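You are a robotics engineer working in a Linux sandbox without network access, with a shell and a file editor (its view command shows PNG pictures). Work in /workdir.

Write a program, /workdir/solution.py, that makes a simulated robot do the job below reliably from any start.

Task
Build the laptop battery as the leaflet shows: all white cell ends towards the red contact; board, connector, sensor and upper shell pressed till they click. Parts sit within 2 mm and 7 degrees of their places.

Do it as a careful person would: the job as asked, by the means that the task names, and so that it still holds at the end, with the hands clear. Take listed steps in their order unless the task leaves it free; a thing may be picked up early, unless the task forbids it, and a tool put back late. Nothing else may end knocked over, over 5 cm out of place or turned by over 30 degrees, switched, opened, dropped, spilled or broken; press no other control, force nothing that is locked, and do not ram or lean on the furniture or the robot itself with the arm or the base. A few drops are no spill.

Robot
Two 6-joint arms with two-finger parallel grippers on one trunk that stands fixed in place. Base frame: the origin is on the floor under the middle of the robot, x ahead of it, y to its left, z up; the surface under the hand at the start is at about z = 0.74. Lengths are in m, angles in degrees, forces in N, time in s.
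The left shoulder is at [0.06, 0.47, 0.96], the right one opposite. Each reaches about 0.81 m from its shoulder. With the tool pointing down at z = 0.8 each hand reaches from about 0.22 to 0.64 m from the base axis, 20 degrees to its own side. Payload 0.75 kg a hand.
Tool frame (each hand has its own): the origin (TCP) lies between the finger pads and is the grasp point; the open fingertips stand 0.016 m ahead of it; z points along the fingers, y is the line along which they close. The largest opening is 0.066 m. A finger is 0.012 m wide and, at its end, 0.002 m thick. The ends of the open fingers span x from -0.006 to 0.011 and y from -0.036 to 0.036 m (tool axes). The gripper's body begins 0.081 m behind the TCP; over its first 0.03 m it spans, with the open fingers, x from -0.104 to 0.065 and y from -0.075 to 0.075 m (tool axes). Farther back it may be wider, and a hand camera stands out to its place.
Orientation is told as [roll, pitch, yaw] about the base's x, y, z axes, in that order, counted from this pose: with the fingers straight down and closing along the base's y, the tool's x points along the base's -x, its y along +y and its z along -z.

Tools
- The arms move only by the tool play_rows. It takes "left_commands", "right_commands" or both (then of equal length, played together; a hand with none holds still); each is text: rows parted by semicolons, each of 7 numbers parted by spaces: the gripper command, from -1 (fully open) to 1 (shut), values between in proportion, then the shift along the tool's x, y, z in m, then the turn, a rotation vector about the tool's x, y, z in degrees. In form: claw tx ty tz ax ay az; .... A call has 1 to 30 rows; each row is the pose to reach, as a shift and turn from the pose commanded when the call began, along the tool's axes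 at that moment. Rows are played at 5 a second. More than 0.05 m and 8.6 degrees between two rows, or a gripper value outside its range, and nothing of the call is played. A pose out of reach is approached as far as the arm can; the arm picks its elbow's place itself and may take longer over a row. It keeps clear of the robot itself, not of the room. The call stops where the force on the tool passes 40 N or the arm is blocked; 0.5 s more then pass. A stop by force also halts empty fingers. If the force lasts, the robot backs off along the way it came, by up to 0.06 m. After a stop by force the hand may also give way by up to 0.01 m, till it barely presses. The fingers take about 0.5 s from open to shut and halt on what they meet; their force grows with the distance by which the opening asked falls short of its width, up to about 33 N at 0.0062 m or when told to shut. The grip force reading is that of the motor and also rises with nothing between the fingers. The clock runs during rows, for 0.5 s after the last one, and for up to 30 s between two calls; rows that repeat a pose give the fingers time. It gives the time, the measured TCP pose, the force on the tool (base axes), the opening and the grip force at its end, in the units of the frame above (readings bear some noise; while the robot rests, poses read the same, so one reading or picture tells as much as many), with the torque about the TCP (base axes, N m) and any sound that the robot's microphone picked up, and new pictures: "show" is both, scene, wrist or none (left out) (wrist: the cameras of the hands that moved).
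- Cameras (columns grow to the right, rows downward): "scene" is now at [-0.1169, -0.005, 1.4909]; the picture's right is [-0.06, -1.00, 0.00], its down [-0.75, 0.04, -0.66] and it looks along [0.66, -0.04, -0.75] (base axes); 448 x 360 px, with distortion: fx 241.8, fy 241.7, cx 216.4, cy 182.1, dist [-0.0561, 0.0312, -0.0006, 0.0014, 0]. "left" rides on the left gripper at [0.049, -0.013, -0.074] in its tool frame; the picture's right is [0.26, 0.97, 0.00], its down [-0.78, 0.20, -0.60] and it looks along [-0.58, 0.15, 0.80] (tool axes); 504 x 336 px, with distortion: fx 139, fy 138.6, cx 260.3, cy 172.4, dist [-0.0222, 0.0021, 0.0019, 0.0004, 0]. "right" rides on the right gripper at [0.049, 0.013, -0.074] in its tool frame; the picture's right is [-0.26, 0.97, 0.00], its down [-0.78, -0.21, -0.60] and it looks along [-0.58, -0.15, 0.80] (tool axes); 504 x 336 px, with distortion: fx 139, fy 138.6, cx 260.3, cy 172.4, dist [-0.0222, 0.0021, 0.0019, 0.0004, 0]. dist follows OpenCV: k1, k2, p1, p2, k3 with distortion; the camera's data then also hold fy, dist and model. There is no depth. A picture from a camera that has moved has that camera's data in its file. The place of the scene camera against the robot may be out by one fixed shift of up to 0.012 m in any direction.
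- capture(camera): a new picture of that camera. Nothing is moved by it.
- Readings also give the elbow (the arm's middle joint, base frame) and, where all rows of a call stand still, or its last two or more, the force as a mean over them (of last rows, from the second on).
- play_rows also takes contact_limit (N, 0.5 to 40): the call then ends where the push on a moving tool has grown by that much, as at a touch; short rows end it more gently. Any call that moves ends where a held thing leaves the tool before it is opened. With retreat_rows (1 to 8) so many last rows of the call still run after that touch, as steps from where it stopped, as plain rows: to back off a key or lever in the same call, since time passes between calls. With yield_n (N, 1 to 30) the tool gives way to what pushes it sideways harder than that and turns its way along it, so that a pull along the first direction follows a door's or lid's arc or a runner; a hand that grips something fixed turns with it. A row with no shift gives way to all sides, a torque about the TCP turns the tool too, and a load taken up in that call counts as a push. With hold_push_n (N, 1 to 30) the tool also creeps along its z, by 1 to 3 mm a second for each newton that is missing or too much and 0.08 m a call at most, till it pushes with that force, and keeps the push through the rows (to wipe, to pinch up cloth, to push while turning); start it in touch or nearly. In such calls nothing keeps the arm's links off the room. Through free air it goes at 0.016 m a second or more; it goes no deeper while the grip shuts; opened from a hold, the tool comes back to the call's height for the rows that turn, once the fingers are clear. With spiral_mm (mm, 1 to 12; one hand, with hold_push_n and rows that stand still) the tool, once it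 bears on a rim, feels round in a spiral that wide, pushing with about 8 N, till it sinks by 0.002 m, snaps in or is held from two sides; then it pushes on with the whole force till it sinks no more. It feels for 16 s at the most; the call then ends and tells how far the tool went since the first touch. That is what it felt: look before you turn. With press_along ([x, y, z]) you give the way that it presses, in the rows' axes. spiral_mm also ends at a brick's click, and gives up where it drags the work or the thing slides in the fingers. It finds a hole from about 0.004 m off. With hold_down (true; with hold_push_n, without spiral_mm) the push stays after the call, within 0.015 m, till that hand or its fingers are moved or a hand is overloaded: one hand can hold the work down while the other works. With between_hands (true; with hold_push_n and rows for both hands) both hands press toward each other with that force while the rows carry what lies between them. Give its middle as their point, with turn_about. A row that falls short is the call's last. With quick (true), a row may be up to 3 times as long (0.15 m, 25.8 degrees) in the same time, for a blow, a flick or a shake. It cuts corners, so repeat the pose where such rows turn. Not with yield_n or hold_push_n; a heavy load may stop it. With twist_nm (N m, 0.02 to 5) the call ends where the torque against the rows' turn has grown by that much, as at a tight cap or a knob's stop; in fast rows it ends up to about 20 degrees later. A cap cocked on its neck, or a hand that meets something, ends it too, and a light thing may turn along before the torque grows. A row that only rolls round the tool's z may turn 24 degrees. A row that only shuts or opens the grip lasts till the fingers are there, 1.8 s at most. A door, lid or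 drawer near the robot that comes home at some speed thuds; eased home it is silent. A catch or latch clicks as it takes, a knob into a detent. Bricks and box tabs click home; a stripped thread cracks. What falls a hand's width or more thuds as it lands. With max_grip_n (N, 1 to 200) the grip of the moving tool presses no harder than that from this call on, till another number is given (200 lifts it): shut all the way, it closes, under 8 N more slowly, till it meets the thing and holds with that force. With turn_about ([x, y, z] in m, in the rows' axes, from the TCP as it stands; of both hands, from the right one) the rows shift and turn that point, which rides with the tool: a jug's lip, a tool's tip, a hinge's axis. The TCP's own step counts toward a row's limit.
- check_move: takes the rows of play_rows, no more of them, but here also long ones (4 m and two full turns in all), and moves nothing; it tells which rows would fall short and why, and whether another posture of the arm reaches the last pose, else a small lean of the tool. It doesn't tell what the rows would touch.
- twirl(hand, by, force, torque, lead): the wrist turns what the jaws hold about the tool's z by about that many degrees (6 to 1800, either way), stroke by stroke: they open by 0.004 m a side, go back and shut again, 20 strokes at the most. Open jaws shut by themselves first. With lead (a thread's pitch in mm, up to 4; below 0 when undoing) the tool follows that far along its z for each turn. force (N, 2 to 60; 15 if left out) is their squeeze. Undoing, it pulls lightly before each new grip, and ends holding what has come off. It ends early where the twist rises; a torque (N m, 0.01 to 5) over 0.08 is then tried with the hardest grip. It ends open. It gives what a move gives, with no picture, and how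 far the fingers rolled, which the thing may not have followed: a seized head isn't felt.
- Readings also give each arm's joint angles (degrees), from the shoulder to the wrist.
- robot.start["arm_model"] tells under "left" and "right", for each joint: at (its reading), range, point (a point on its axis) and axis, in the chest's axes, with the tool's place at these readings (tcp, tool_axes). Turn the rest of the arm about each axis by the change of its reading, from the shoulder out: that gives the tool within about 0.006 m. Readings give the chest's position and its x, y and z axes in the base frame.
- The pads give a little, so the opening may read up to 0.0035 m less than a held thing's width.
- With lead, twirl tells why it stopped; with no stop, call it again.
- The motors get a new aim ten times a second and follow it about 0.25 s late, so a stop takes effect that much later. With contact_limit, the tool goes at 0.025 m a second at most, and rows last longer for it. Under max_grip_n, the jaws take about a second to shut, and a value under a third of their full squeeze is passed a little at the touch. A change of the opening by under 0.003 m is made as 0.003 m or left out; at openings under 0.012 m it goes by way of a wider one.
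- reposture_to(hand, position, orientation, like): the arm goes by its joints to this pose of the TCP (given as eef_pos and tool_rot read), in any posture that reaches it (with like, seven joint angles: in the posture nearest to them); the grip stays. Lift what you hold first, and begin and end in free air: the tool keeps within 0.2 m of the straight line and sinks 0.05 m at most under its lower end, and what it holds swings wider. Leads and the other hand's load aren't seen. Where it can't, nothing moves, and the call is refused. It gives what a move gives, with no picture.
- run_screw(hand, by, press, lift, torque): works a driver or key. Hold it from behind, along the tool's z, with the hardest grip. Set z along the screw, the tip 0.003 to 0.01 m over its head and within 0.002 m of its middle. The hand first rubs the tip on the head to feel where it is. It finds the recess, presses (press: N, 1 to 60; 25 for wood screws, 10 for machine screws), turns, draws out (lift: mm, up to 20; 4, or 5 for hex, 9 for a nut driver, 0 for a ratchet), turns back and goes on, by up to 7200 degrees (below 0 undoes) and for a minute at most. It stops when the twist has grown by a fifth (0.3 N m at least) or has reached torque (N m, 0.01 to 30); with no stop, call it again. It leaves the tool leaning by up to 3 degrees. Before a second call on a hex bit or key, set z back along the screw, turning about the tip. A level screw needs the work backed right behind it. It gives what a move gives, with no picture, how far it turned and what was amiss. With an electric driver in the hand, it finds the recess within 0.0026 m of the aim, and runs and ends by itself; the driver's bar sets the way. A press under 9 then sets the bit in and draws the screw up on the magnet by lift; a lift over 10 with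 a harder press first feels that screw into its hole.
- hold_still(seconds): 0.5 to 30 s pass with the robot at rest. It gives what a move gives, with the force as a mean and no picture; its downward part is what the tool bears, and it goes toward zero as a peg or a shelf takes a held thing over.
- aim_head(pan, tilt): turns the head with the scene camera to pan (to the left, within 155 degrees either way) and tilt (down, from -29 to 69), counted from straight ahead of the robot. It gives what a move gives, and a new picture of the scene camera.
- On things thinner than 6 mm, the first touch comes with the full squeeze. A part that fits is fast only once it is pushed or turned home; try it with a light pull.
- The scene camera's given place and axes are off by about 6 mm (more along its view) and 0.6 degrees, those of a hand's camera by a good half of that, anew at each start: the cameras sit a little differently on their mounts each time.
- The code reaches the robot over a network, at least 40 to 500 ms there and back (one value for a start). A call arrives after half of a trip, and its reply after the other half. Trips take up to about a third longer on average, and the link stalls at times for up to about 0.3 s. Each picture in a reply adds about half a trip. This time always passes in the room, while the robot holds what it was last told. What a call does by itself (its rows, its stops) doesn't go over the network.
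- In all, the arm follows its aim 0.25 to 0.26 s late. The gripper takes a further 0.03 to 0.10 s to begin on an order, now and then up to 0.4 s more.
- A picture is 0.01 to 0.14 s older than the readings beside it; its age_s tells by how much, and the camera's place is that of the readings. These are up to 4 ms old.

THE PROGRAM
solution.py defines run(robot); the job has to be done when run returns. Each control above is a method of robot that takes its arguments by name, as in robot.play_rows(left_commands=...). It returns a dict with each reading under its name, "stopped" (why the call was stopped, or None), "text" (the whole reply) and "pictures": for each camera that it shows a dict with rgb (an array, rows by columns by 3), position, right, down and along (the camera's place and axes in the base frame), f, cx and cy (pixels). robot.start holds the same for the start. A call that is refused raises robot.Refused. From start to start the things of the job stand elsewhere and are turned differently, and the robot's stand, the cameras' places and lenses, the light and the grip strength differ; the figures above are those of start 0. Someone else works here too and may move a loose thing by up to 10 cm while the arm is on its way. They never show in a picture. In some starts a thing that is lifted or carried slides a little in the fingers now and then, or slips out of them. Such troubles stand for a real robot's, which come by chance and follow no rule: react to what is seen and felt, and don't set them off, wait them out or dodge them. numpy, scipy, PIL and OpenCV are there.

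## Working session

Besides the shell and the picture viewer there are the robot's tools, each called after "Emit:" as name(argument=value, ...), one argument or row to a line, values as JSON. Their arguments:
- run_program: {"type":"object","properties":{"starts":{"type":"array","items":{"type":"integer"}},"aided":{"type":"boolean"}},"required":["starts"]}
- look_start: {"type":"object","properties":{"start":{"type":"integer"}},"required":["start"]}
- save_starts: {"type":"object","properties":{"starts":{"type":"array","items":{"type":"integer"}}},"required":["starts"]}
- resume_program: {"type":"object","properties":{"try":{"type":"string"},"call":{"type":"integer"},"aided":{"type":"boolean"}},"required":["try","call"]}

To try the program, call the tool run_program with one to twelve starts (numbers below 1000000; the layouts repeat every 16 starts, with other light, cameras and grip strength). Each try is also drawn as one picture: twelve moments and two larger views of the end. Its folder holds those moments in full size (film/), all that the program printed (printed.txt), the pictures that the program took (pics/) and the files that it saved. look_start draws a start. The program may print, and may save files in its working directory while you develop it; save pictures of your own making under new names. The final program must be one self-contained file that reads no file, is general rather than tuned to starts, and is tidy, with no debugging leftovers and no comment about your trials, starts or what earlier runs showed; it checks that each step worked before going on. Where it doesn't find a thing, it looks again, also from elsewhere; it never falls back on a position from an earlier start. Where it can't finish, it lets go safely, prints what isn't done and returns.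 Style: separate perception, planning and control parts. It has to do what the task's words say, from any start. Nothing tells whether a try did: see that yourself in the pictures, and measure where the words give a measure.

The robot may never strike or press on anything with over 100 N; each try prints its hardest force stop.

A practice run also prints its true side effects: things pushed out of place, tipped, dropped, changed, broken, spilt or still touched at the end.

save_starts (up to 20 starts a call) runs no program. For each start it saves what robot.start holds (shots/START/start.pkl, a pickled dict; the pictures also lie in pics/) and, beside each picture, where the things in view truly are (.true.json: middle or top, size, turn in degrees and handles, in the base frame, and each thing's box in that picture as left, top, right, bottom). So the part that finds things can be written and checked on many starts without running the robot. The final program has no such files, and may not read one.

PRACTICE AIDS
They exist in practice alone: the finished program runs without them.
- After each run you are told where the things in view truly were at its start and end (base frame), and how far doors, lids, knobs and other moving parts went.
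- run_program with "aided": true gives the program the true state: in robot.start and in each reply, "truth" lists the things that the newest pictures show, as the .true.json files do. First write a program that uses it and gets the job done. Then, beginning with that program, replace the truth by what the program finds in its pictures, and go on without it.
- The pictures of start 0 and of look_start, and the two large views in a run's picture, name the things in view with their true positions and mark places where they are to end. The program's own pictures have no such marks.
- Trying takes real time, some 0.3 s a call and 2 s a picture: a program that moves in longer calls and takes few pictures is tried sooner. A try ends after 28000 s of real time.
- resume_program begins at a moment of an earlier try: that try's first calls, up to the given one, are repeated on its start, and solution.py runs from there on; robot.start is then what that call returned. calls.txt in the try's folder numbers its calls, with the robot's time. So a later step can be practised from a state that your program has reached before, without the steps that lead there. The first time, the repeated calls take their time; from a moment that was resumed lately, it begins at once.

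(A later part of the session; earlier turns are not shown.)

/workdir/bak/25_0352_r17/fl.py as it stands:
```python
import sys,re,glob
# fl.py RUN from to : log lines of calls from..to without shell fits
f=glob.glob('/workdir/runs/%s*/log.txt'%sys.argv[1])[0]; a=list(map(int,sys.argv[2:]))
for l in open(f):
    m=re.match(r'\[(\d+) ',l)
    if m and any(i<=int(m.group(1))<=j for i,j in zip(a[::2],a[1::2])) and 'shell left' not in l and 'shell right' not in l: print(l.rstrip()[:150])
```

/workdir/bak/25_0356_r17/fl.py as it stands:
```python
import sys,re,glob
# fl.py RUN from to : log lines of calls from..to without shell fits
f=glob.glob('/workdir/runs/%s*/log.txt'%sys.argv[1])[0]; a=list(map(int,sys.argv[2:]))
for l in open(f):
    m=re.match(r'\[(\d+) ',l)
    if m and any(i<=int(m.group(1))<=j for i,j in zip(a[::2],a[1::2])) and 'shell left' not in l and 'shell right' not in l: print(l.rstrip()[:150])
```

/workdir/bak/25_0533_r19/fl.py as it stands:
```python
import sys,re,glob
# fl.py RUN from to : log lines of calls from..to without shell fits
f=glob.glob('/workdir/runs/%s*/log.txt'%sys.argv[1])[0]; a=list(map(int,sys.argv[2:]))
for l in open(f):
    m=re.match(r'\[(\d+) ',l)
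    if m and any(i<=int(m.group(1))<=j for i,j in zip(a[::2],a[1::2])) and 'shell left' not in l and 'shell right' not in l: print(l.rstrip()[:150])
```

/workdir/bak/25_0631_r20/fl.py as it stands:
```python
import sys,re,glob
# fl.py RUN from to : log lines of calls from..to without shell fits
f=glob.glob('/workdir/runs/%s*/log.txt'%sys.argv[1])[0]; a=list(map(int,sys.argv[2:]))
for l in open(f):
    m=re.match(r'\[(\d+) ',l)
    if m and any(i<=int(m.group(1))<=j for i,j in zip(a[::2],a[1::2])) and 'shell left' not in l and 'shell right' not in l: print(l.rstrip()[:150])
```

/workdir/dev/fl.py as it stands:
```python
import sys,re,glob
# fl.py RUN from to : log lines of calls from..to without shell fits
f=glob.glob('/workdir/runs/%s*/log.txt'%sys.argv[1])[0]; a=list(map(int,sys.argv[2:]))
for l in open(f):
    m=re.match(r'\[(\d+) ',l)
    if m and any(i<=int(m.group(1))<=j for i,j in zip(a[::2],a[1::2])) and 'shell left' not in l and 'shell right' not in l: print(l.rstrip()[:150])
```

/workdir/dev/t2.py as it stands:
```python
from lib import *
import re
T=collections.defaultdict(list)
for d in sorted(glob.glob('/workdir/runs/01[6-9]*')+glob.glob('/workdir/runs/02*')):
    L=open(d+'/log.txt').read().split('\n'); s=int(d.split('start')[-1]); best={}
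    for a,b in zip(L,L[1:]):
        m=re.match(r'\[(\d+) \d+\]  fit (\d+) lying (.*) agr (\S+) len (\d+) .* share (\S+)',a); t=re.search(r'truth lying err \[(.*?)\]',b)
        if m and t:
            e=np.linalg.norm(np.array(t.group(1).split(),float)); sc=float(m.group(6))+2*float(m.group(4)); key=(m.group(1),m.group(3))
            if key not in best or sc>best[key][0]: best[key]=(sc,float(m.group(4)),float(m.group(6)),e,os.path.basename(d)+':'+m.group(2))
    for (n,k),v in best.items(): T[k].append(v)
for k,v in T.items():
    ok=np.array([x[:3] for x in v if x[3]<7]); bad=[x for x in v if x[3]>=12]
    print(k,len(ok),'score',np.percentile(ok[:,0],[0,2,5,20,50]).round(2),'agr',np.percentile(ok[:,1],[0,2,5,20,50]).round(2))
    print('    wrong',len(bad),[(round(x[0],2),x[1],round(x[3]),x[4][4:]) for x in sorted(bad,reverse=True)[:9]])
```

```bash
cd /workdir && sed -i "s#    L=open(d+'/log.txt')#    if not os.path.exists(d+'/log.txt'): continue\n    L=open(d+'/log.txt')#" dev/t2.py && dev/py dev/t2.py;  python3 dev/fl.py 020_start102 33 37 73 84| cut -c1-150; python3 dev/fl.py 020_start96 550 650 | grep -v -E "press [0-9]|window" | cut -c1-150
```

```text
minus contact 206 score [-0.48 -0.05  0.14  0.46  0.93] agr [-0.37 -0.15 -0.05  0.14  0.19]
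    wrong 13 [(0.94, 0.28, 24, 'start48:43'), (0.93, 0.26, 24, 'start48:36'), (0.85, 0.17, 25, 'start48:40'), (0.72, 0.16, 25, 'start48:39'), (0.7, 0.27, 35, 'start48:37'), (0.67, 0.13, 28, 'start48:42'), (0.62, 0.15, 28, 'start48:41'), (0.6, 0.17, 12, 'start48:32'), (0.53, 0.09, 19, 'start48:35')]
bridge contact 337 score [0.65 0.84 0.95 1.11 1.38] agr [0.31 0.36 0.39 0.44 0.46]
    wrong 9 [(0.86, 0.25, 85, 'start105:55'), (0.78, 0.36, 78, 'start105:56'), (0.6, 0.35, 78, 'start105:57'), (0.58, 0.23, 105, 'start105:58'), (0.56, 0.28, 93, 'start105:54'), (0.2, 0.34, 105, 'start105:59'), (-0.06, 0.07, 202, 'start105:52'), (-0.16, 0.2, 39, 'start96:41'), (-1.71, 0.31, 97, 'start105:53')]
plus contact 105 score [0.64 0.71 0.76 0.88 1.04] agr [0.14 0.18 0.19 0.22 0.24]
    wrong 0 []
control board 170 score [0.61 0.74 0.81 0.97 1.19] agr [0.21 0.22 0.23 0.28 0.31]
    wrong 5 [(-0.66, 0.03, 36, 'start89:108'), (-1.17, 0.03, 13, 'start99:97'), (-1.18, 0.01, 34, 'start67:74'), (-3.13, 0.02, 34, 'start89:139'), (-19.68, 0.0, 54, 'start87:75')]
connector 131 score [0.59 0.71 1.04 1.25 1.61] agr [0.24 0.25 0.29 0.39 0.47]
    wrong 1 [(-64.1, 0.27, 59, 'start57:98')]
heat sensor 255 score [0.89 1.04 1.21 1.48 1.69] agr [0.21 0.28 0.35 0.44 0.49]
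    wrong 4 [(0.18, 0.06, 29, 'start65:144'), (-1.53, 0.04, 30, 'start83:223'), (-2.14, 0.09, 49, 'start107:180'), (-99.07, 0.01, 53, 'start72:117')]
battery cell 674 score [-1.83  0.97  1.13  1.31  1.5 ] agr [0.11 0.2  0.24 0.3  0.35]
    wrong 11 [(1.4, 0.3, 15, 'start82:239'), (1.34, 0.29, 15, 'start64:172'), (0.92, 0.18, 27, 'start83:288'), (0.89, 0.16, 37, 'start82:215'), (0.65, 0.17, 21, 'start50:172'), (0.64, 0.16, 33, 'start83:290'), (0.63, 0.16, 36, 'start83:255'), (-0.16, 0.11, 24, 'start96:149'), (-1.25, 0.1, 17, 'start82:207')]
upper battery shell 158 score [0.12 0.74 0.99 1.29 1.61] agr [-0.05  0.26  0.38  0.47  0.54]
    wrong 50 [(1.57, 0.42, 43, 'start64:218'), (1.51, 0.43, 40, 'start64:219'), (1.47, 0.39, 46, 'start64:235'), (1.43, 0.37, 41, 'start64:234'), (1.39, 0.38, 45, 'start64:236'), (1.27, 0.28, 43, 'start64:217'), (1.03, 0.5, 12, 'start90:262'), (0.97, 0.2, 19, 'start65:303'), (0.95, 0.46, 72, 'start64:253')]
[33 101] found minus contact (0.8,345,-68,755) (0.38,502,110,749) (0.3,505,20,749) (0.21,502,60,749) (-0.12,502,160,749)
[33 101] found bridge contact (0.68,342,-115,754) (0.49,412,-70,755) (0.24,432,365,755) (0.21,415,370,755) (0.1,388,-58,755) (0.08,432,-62,755)
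[33 101] found plus contact (0.71,408,-118,754) (0.34,435,-202,749) (0.16,425,-108,755) (0.15,428,-128,755) (0.08,388,-108,755)
[33 101] found control board (0.71,326,37,743) (-0.28,364,-1,743) (-0.46,410,-323,743) (-0.65,337,-10,743) (-1,290,72,747)
[33 101] found connector (0.91,560,252,743) (-0.32,510,575,743) (-1,495,28,747) (-1,448,-25,747) (-1,395,130,747)
[33 101] found heat sensor (0.88,492,-180,743) (0.24,445,-255,743) (0.04,310,45,743) (0.04,338,25,743) (0.03,360,10,743)
[33 101] found battery cell (0.88,428,337,755) (0.84,373,129,749) (0.83,295,121,749) (0.81,612,336,749) (0.78,477,260,749) (0.76,304,349,750) (-0.31,5
[33 101] found upper battery shell (0.52,538,108,748) (0.12,620,78,748) (-0.05,456,432,748) (-0.16,538,171,748) (-0.3,630,183,748)
[33 101] === STEP 0 minus contact cpu 32
[33 101] plan minus contact 2.3 (left,False) [345.0 -67.5 754.5]
[35 129]  fit 12 lying minus contact agr 0.13 len 215 [-4.0 -3.4 -0.8 0.5 -0.1 -7.0] share 0.33 [0.0]
[35 129]    truth lying err [-4.0 -4.9 -1.3] tool [-3.7 5.3 0.7] start off 1.6 tilt 0
[36 131]  fit 13 lying minus contact agr 0.13 len 473 [-0.3 -0.0 -0.9 0.8 -0.4 -0.4] share -0.34 [0.0]
[36 131]    truth lying err [-4.3 -5.0 -2.2] tool [-3.5 5.8 1.6] start off 6.5 tilt 0 UNSEEN
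[36 131] TROUBLE the minus contact is not where it was seen
[73 220]  fit 26 lying minus contact agr 0.08 len 199 [-0.1 0.2 -0.2 -0.4 -0.0 -0.0] share 0.25 [0.0]
[73 220]    truth lying err [0.3 0.2 0.8] tool [-0.6 0.2 -0.7] start off 1.1 tilt 0
[73 220] review minus contact [0.2 0.1 0.8 0.2 0.1 0.8] True
[73 220] === STEP 1 bridge contact cpu 43
[73 220] plan bridge contact 4.0 (right,False) (left,False) [412.5 -70.0 755.0]
[75 232]  fit 27 lying bridge contact agr 0.46 len 226 [-2.1 1.4 -0.3 0.1 0.1 3.8] share 0.57 [0.0]
[75 232]    truth lying err [-0.6 -0.6 -0.3] tool [0.5 -0.7 0.3] start off 2.5 tilt 0
[76 234]  fit 28 lying bridge contact agr 0.45 len 491 [0.0 0.2 0.0 0.1 0.3 0.2] share 0.49 [0.0]
[76 234]    truth lying err [-0.6 -0.4 -0.2] tool [0.6 -0.4 0.2] start off 0.9 tilt 0
[82 242] at the grasp right [-1.8 -3.6 -2.5]
[82 242] TROUBLE the fingers do not get to the bridge contact
[84 245] plan bridge contact 4.1 (right,False) (left,False) [342.5 -115.0 754.2]
[550 1328] inspect control board 0.34
[550 1328] inspect connector 0.51
[550 1328] inspect heat sensor 0.72
[550 1328] inspect battery cell 0.92
[550 1328] inspect battery cell 0.91
[550 1328] inspect battery cell 0.74
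[550 1328] inspect battery cell 0.62
[550 1328] inspect battery cell 0.88
[550 1328] inspect battery cell 0.83
[550 1328] === STEP 13 upper battery shell cpu 136
[550 1328] plan upper battery shell 6.7 (right,False) [579.1 -49.5 747.5]
[551 1332]  fit 230 lying upper battery shell agr 0.41 len 662 [-14.8 -1.9 -0.6 0.5 0.2 7.2] share 0.65 [0.0 -91.0]
[551 1332]    truth lying err [-0.7 -0.3 -0.1] tool [-0.3 -0.7 0.0] start off 14.2 tilt 0
[551 1332]  fit 231 lying upper battery shell agr 0.24 len 733 [-3.2 5.2 2.5 -2.3 -0.3 10.0] share -0.31 [-120.0 0.0]
[551 1332]    truth lying err [-6.0 -2.5 0.2] tool [-1.7 -6.3 -0.9] start off 76.3 tilt 0 UNSEEN
[551 1332]  fit 232 lying upper battery shell agr 0.25 len 691 [-7.2 3.0 1.5 -2.2 -0.5 9.7] share -0.03 [-119.1 0.0]
[551 1332]    truth lying err [-12.4 20.3 -0.8] tool [19.8 -10.3 8.1] start off 52.0 tilt 0 UNSEEN
[551 1332]  fit 233 lying upper battery shell agr 0.41 len 667 [-17.4 22.9 -0.6 0.5 0.1 7.2] share 0.65 [0.0 -90.8]
[551 1332]    truth lying err [-0.6 -0.4 -0.1] tool [-0.4 -0.7 -0.1] start off 28.8 tilt 0
[551 1332]  fit 234 lying upper battery shell agr 0.24 len 596 [-15.8 -11.9 -1.0 0.6 0.2 7.3] share 0.37 [0.0 -24.7]
[551 1332]    truth lying err [-4.2 14.4 -0.5] tool [13.7 -2.8 5.6] start off 28.8 tilt 0 UNSEEN
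[551 1332]  fit 235 lying upper battery shell agr -0.06 len 216 [-6.3 -6.0 -0.8 0.1 -0.2 2.3] share 0.00 [-120.0 0.0]
[551 1332]    truth lying err [-13.3 113.5 -0.3] tool [107.1 -2.1 39.7] start off 52.0 tilt 0 UNSEEN
[551 1332]  fit 236 lying upper battery shell agr 0.19 len 275 [-21.2 5.9 3.2 -0.9 -0.7 6.1] share -0.73 [0.0 0.0]
[551 1332]    truth lying err [-14.9 82.0 3.7] tool [79.2 -6.8 25.3] start off 76.4 tilt 0 UNSEEN
[551 1332] plan upper battery shell 5.9 (left,False) [564.3 -51.3 746.9]
[554 1345]  fit 237 lying upper battery shell agr 0.55 len 670 [-0.2 -0.5 0.5 -0.1 0.6 -0.2] share 0.67 [0.0 -208.4]
[554 1345]    truth lying err [-0.9 -0.9 0.4] tool [0.7 1.0 -0.1] start off 0.8 tilt 0
[555 1347]  fit 238 lying upper battery shell agr 0.57 len 1433 [-0.0 -0.0 -0.1 -0.4 1.0 0.0] share 0.61 [0.0]
[555 1347]    truth lying err [-0.9 -0.9 0.2] tool [0.7 1.1 -0.0] start off 1.3 tilt 0
[562 1357] at the grasp left [1.4 -2.2 3.9]
[562 1357] TROUBLE the fingers do not get to the upper battery shell
[564 1361] plan upper battery shell 6.2 (left,False) [564.1 -51.9 747.2]
[566 1369]  fit 239 lying upper battery shell agr 0.63 len 598 [0.1 0.6 -1.1 0.2 0.2 -0.0] share 0.72 [0.0]
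[566 1369]    truth lying err [-0.8 -0.2 -0.8] tool [0.4 -0.8 0.7] start off 1.3 tilt 0
[567 1371]  fit 240 lying upper battery shell agr 0.59 len 1318 [0.3 -0.0 0.0 0.3 0.1 -0.0] share 0.28 [0.0]
[567 1371]    truth lying err [-0.5 -0.3 -0.8] tool [0.3 -0.6 0.8] start off 1.2 tilt 0
[570 1376] at the grasp left [-0.2 0.8 0.1]
[571 1378] gap 54.9 of 56.0
[572 1380]  fit 241 held upper battery shell agr 0.48 len 817 [-1.8 -0.0 0.3 -0.1 0.2 0.1] share 0.00 [0.0]
[572 1380]    truth held err [0.6 -0.4 -1.0] tool [0.0 0.5 1.2] start off 2.0 tilt 1
[572 1380] plan upper battery shell 3.6 (left,False) [565.6 -55.4 773.0]
[573 1384]  fit 243 held upper battery shell agr 0.41 len 816 [0.0 0.0 0.1 0.3 0.2 -0.1] share 0.46 [0.0]
[573 1384]    truth held err [0.2 -1.6 -0.9] tool [-1.0 0.2 1.6] start off 1.7 tilt 0
[579 1394] lid hover [-1.1 0.4 3.9 -1.0 0.4 6.7 -1.3 0.5 8.1 -1.1 0.5 10.9]
[580 1396] lid corner [-1.7 0.1 -0.1 -1.3 0.1 3.9 -1.8 0.3 3.7 -1.4 0.3 7.7]
[581 1397] lid drawn [-0.5 -0.7 -0.4 -0.5 -0.6 3.2 -0.7 -0.6 3.5 -0.6 -0.6 7.1]
[582 1399] lid edge [-0.3 -1.1 0.1 0.1 -1.1 1.9 -0.4 -1.0 4.0 -0.1 -1.0 5.8]
[583 1401] lid folded [0.6 -0.8 0.1 0.6 -0.8 0.4 0.6 -0.8 0.6 0.6 -0.8 0.8]
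[584 1402]  fit 245 held upper battery shell agr 0.56 len 691 [0.1 -0.1 -0.3 -0.0 -1.3 0.1] share 0.82 [0.0]
[584 1402]    truth held err [-0.4 -1.4 -0.7] tool [-0.9 -0.4 1.4] start off 3.1 tilt 1
[584 1402] lid seen [0.3 -0.5 -1.2 -0.9 -0.4 4.3 0.3 -0.8 -0.7 -0.9 -0.7 4.7]
[584 1402] lid pressed [0.3 -0.5 -1.2 -0.9 -0.4 4.3 0.3 -0.8 -0.7 -0.9 -0.7 4.7]
[588 1410]  fit 247 lying upper battery shell agr 0.49 len 670 [0.1 -0.1 0.1 -0.9 -0.6 0.1] share 0.82 [0.0]
[588 1410]    truth lying err [-0.4 -1.4 -0.5] tool [-1.0 -0.4 1.2] start off 1.6 tilt 1
[588 1410] review upper battery shell [-0.8 -0.4 3.8 -0.0 -0.5 0.3] True
[591 1421]  fit 249 lying upper battery shell agr 0.52 len 1160 [1.5 0.4 -0.1 -1.1 -0.6 0.5] share 0.83 [0.0]
[591 1421]    truth lying err [1.0 -1.0 -0.6] tool [1.0 1.0 0.6] start off 1.6 tilt 1
[611 1450]  fit 251 lying upper battery shell agr 0.52 len 1143 [-0.7 -0.9 1.1 -1.2 -0.6 -0.5] share 0.85 [0.0]
[611 1450]    truth lying err [1.4 -0.9 -0.4] tool [1.4 0.9 0.4] start off 2.6 tilt 1
[611 1450] review upper battery shell [0.0 -0.9 4.3 0.7 -0.9 -0.2] True
[612 1452]  fit 253 lying upper battery shell agr 0.50 len 1163 [-0.2 0.0 -0.4 -1.0 -0.5 -0.0] share 0.84 [0.0]
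[612 1452]    truth lying err [1.2 -0.9 -0.8] tool [1.2 0.9 0.8] start off 1.7 tilt 1
[628 1476]  fit 255 lying upper battery shell agr 0.51 len 1114 [0.0 0.7 1.2 -1.1 -0.6 0.2] share 0.85 [0.0]
[628 1476]    truth lying err [1.2 -1.2 -0.5] tool [1.2 1.2 0.5] start off 2.8 tilt 1
[628 1476] review upper battery shell [0.1 -0.2 4.1 0.3 -0.2 -0.1] True
[629 1479]  fit 257 lying upper battery shell agr 0.48 len 1165 [-0.2 0.1 -0.2 -1.0 -0.5 0.0] share 0.84 [0.0]
[629 1479]    truth lying err [1.0 -1.1 -0.7] tool [1.0 1.1 0.7] start off 1.8 tilt 1
[649 1508]  fit 259 lying upper battery shell agr 0.50 len 1109 [0.2 -0.0 1.0 -1.0 -0.5 -0.1] share 0.85 [0.0]
[649 1508]    truth lying err [1.2 -1.1 -0.6] tool [1.2 1.1 0.6] start off 2.2 tilt 1
[649 1508] review upper battery shell [0.0 -0.1 3.9 0.3 -0.1 -0.0] True
[649 1508] plan upper battery shell 1.0 (right,False) [447.2 -29.1 758.4]
```

```bash
cd /workdir && ls && wc -l src/*.py && ls dev | head -100 && ls runs | tail -20
```

```text
__pycache__
bak
dev
pics
runs
shots
solution.py
src
start0
v
   177 src/a_geom.py
   174 src/b_models.py
   272 src/c_fit.py
   263 src/d_detect.py
   278 src/d_find.py
   144 src/e_kin.py
   467 src/f_plan.py
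   147 src/g_arm.py
   265 src/h_handle.py
   232 src/i_fit.py
   137 src/j_job.py
  2556 total
arm1.pkl
arm1.py
arm2.pkl
arm2.py
arm3.py
at.py
ba0.pkl
ba0.py
base.py
bloom1.py
board1.py
build
cases.py
cell1.py
cell2.py
cell3.py
det1.py
e1.py
e2.py
e3.py
e4.py
e5.py
e6.py
e7.py
e8.py
ed.py
ex.py
fing0.py
fing1.pkl
fing1.py
fits.py
fl.py
full.py
kin0.py
lib.py
look.py
minus1.py
mont.py
mount0.pkl
nest1.py
parts1.py
plan1.py
pres1.py
pres2.py
pres3.py
pres4.py
py
reach1.py
resurvey.py
revs.py
roll1.py
save
sens1.py
shell1.pkl
shell2.pkl
shell3.py
shell4.pkl
shell4.py
shellfit.py
shellfit2.py
sl.py
slip1.py
steps.py
stiff.py
stops.py
sv0.pkl
sv1.pkl
t.py
t2.py
t_86.py
t_body.py
t_calls.py
t_carve.py
t_cl.py
t_cl2.py
t_cnt.py
t_depth.py
t_kit.py
t_kit2.py
t_lid.py
t_lid2.py
t_pull.py
t_rel.py
t_side.py
t_sv.py
t_things.py
tilt1.py
tilt2.py
trace.py
trunk.py
trunk2.py
whole.py
xj.py
z1.py
019_start80
019_start81
019_start82
019_start83
019_start85
019_start86
019_start87
019_start89
019_start90
019_start91
019_start93
019_start95
020_start102
020_start105
020_start106
020_start107
020_start109
020_start96
020_start98
020_start99
```

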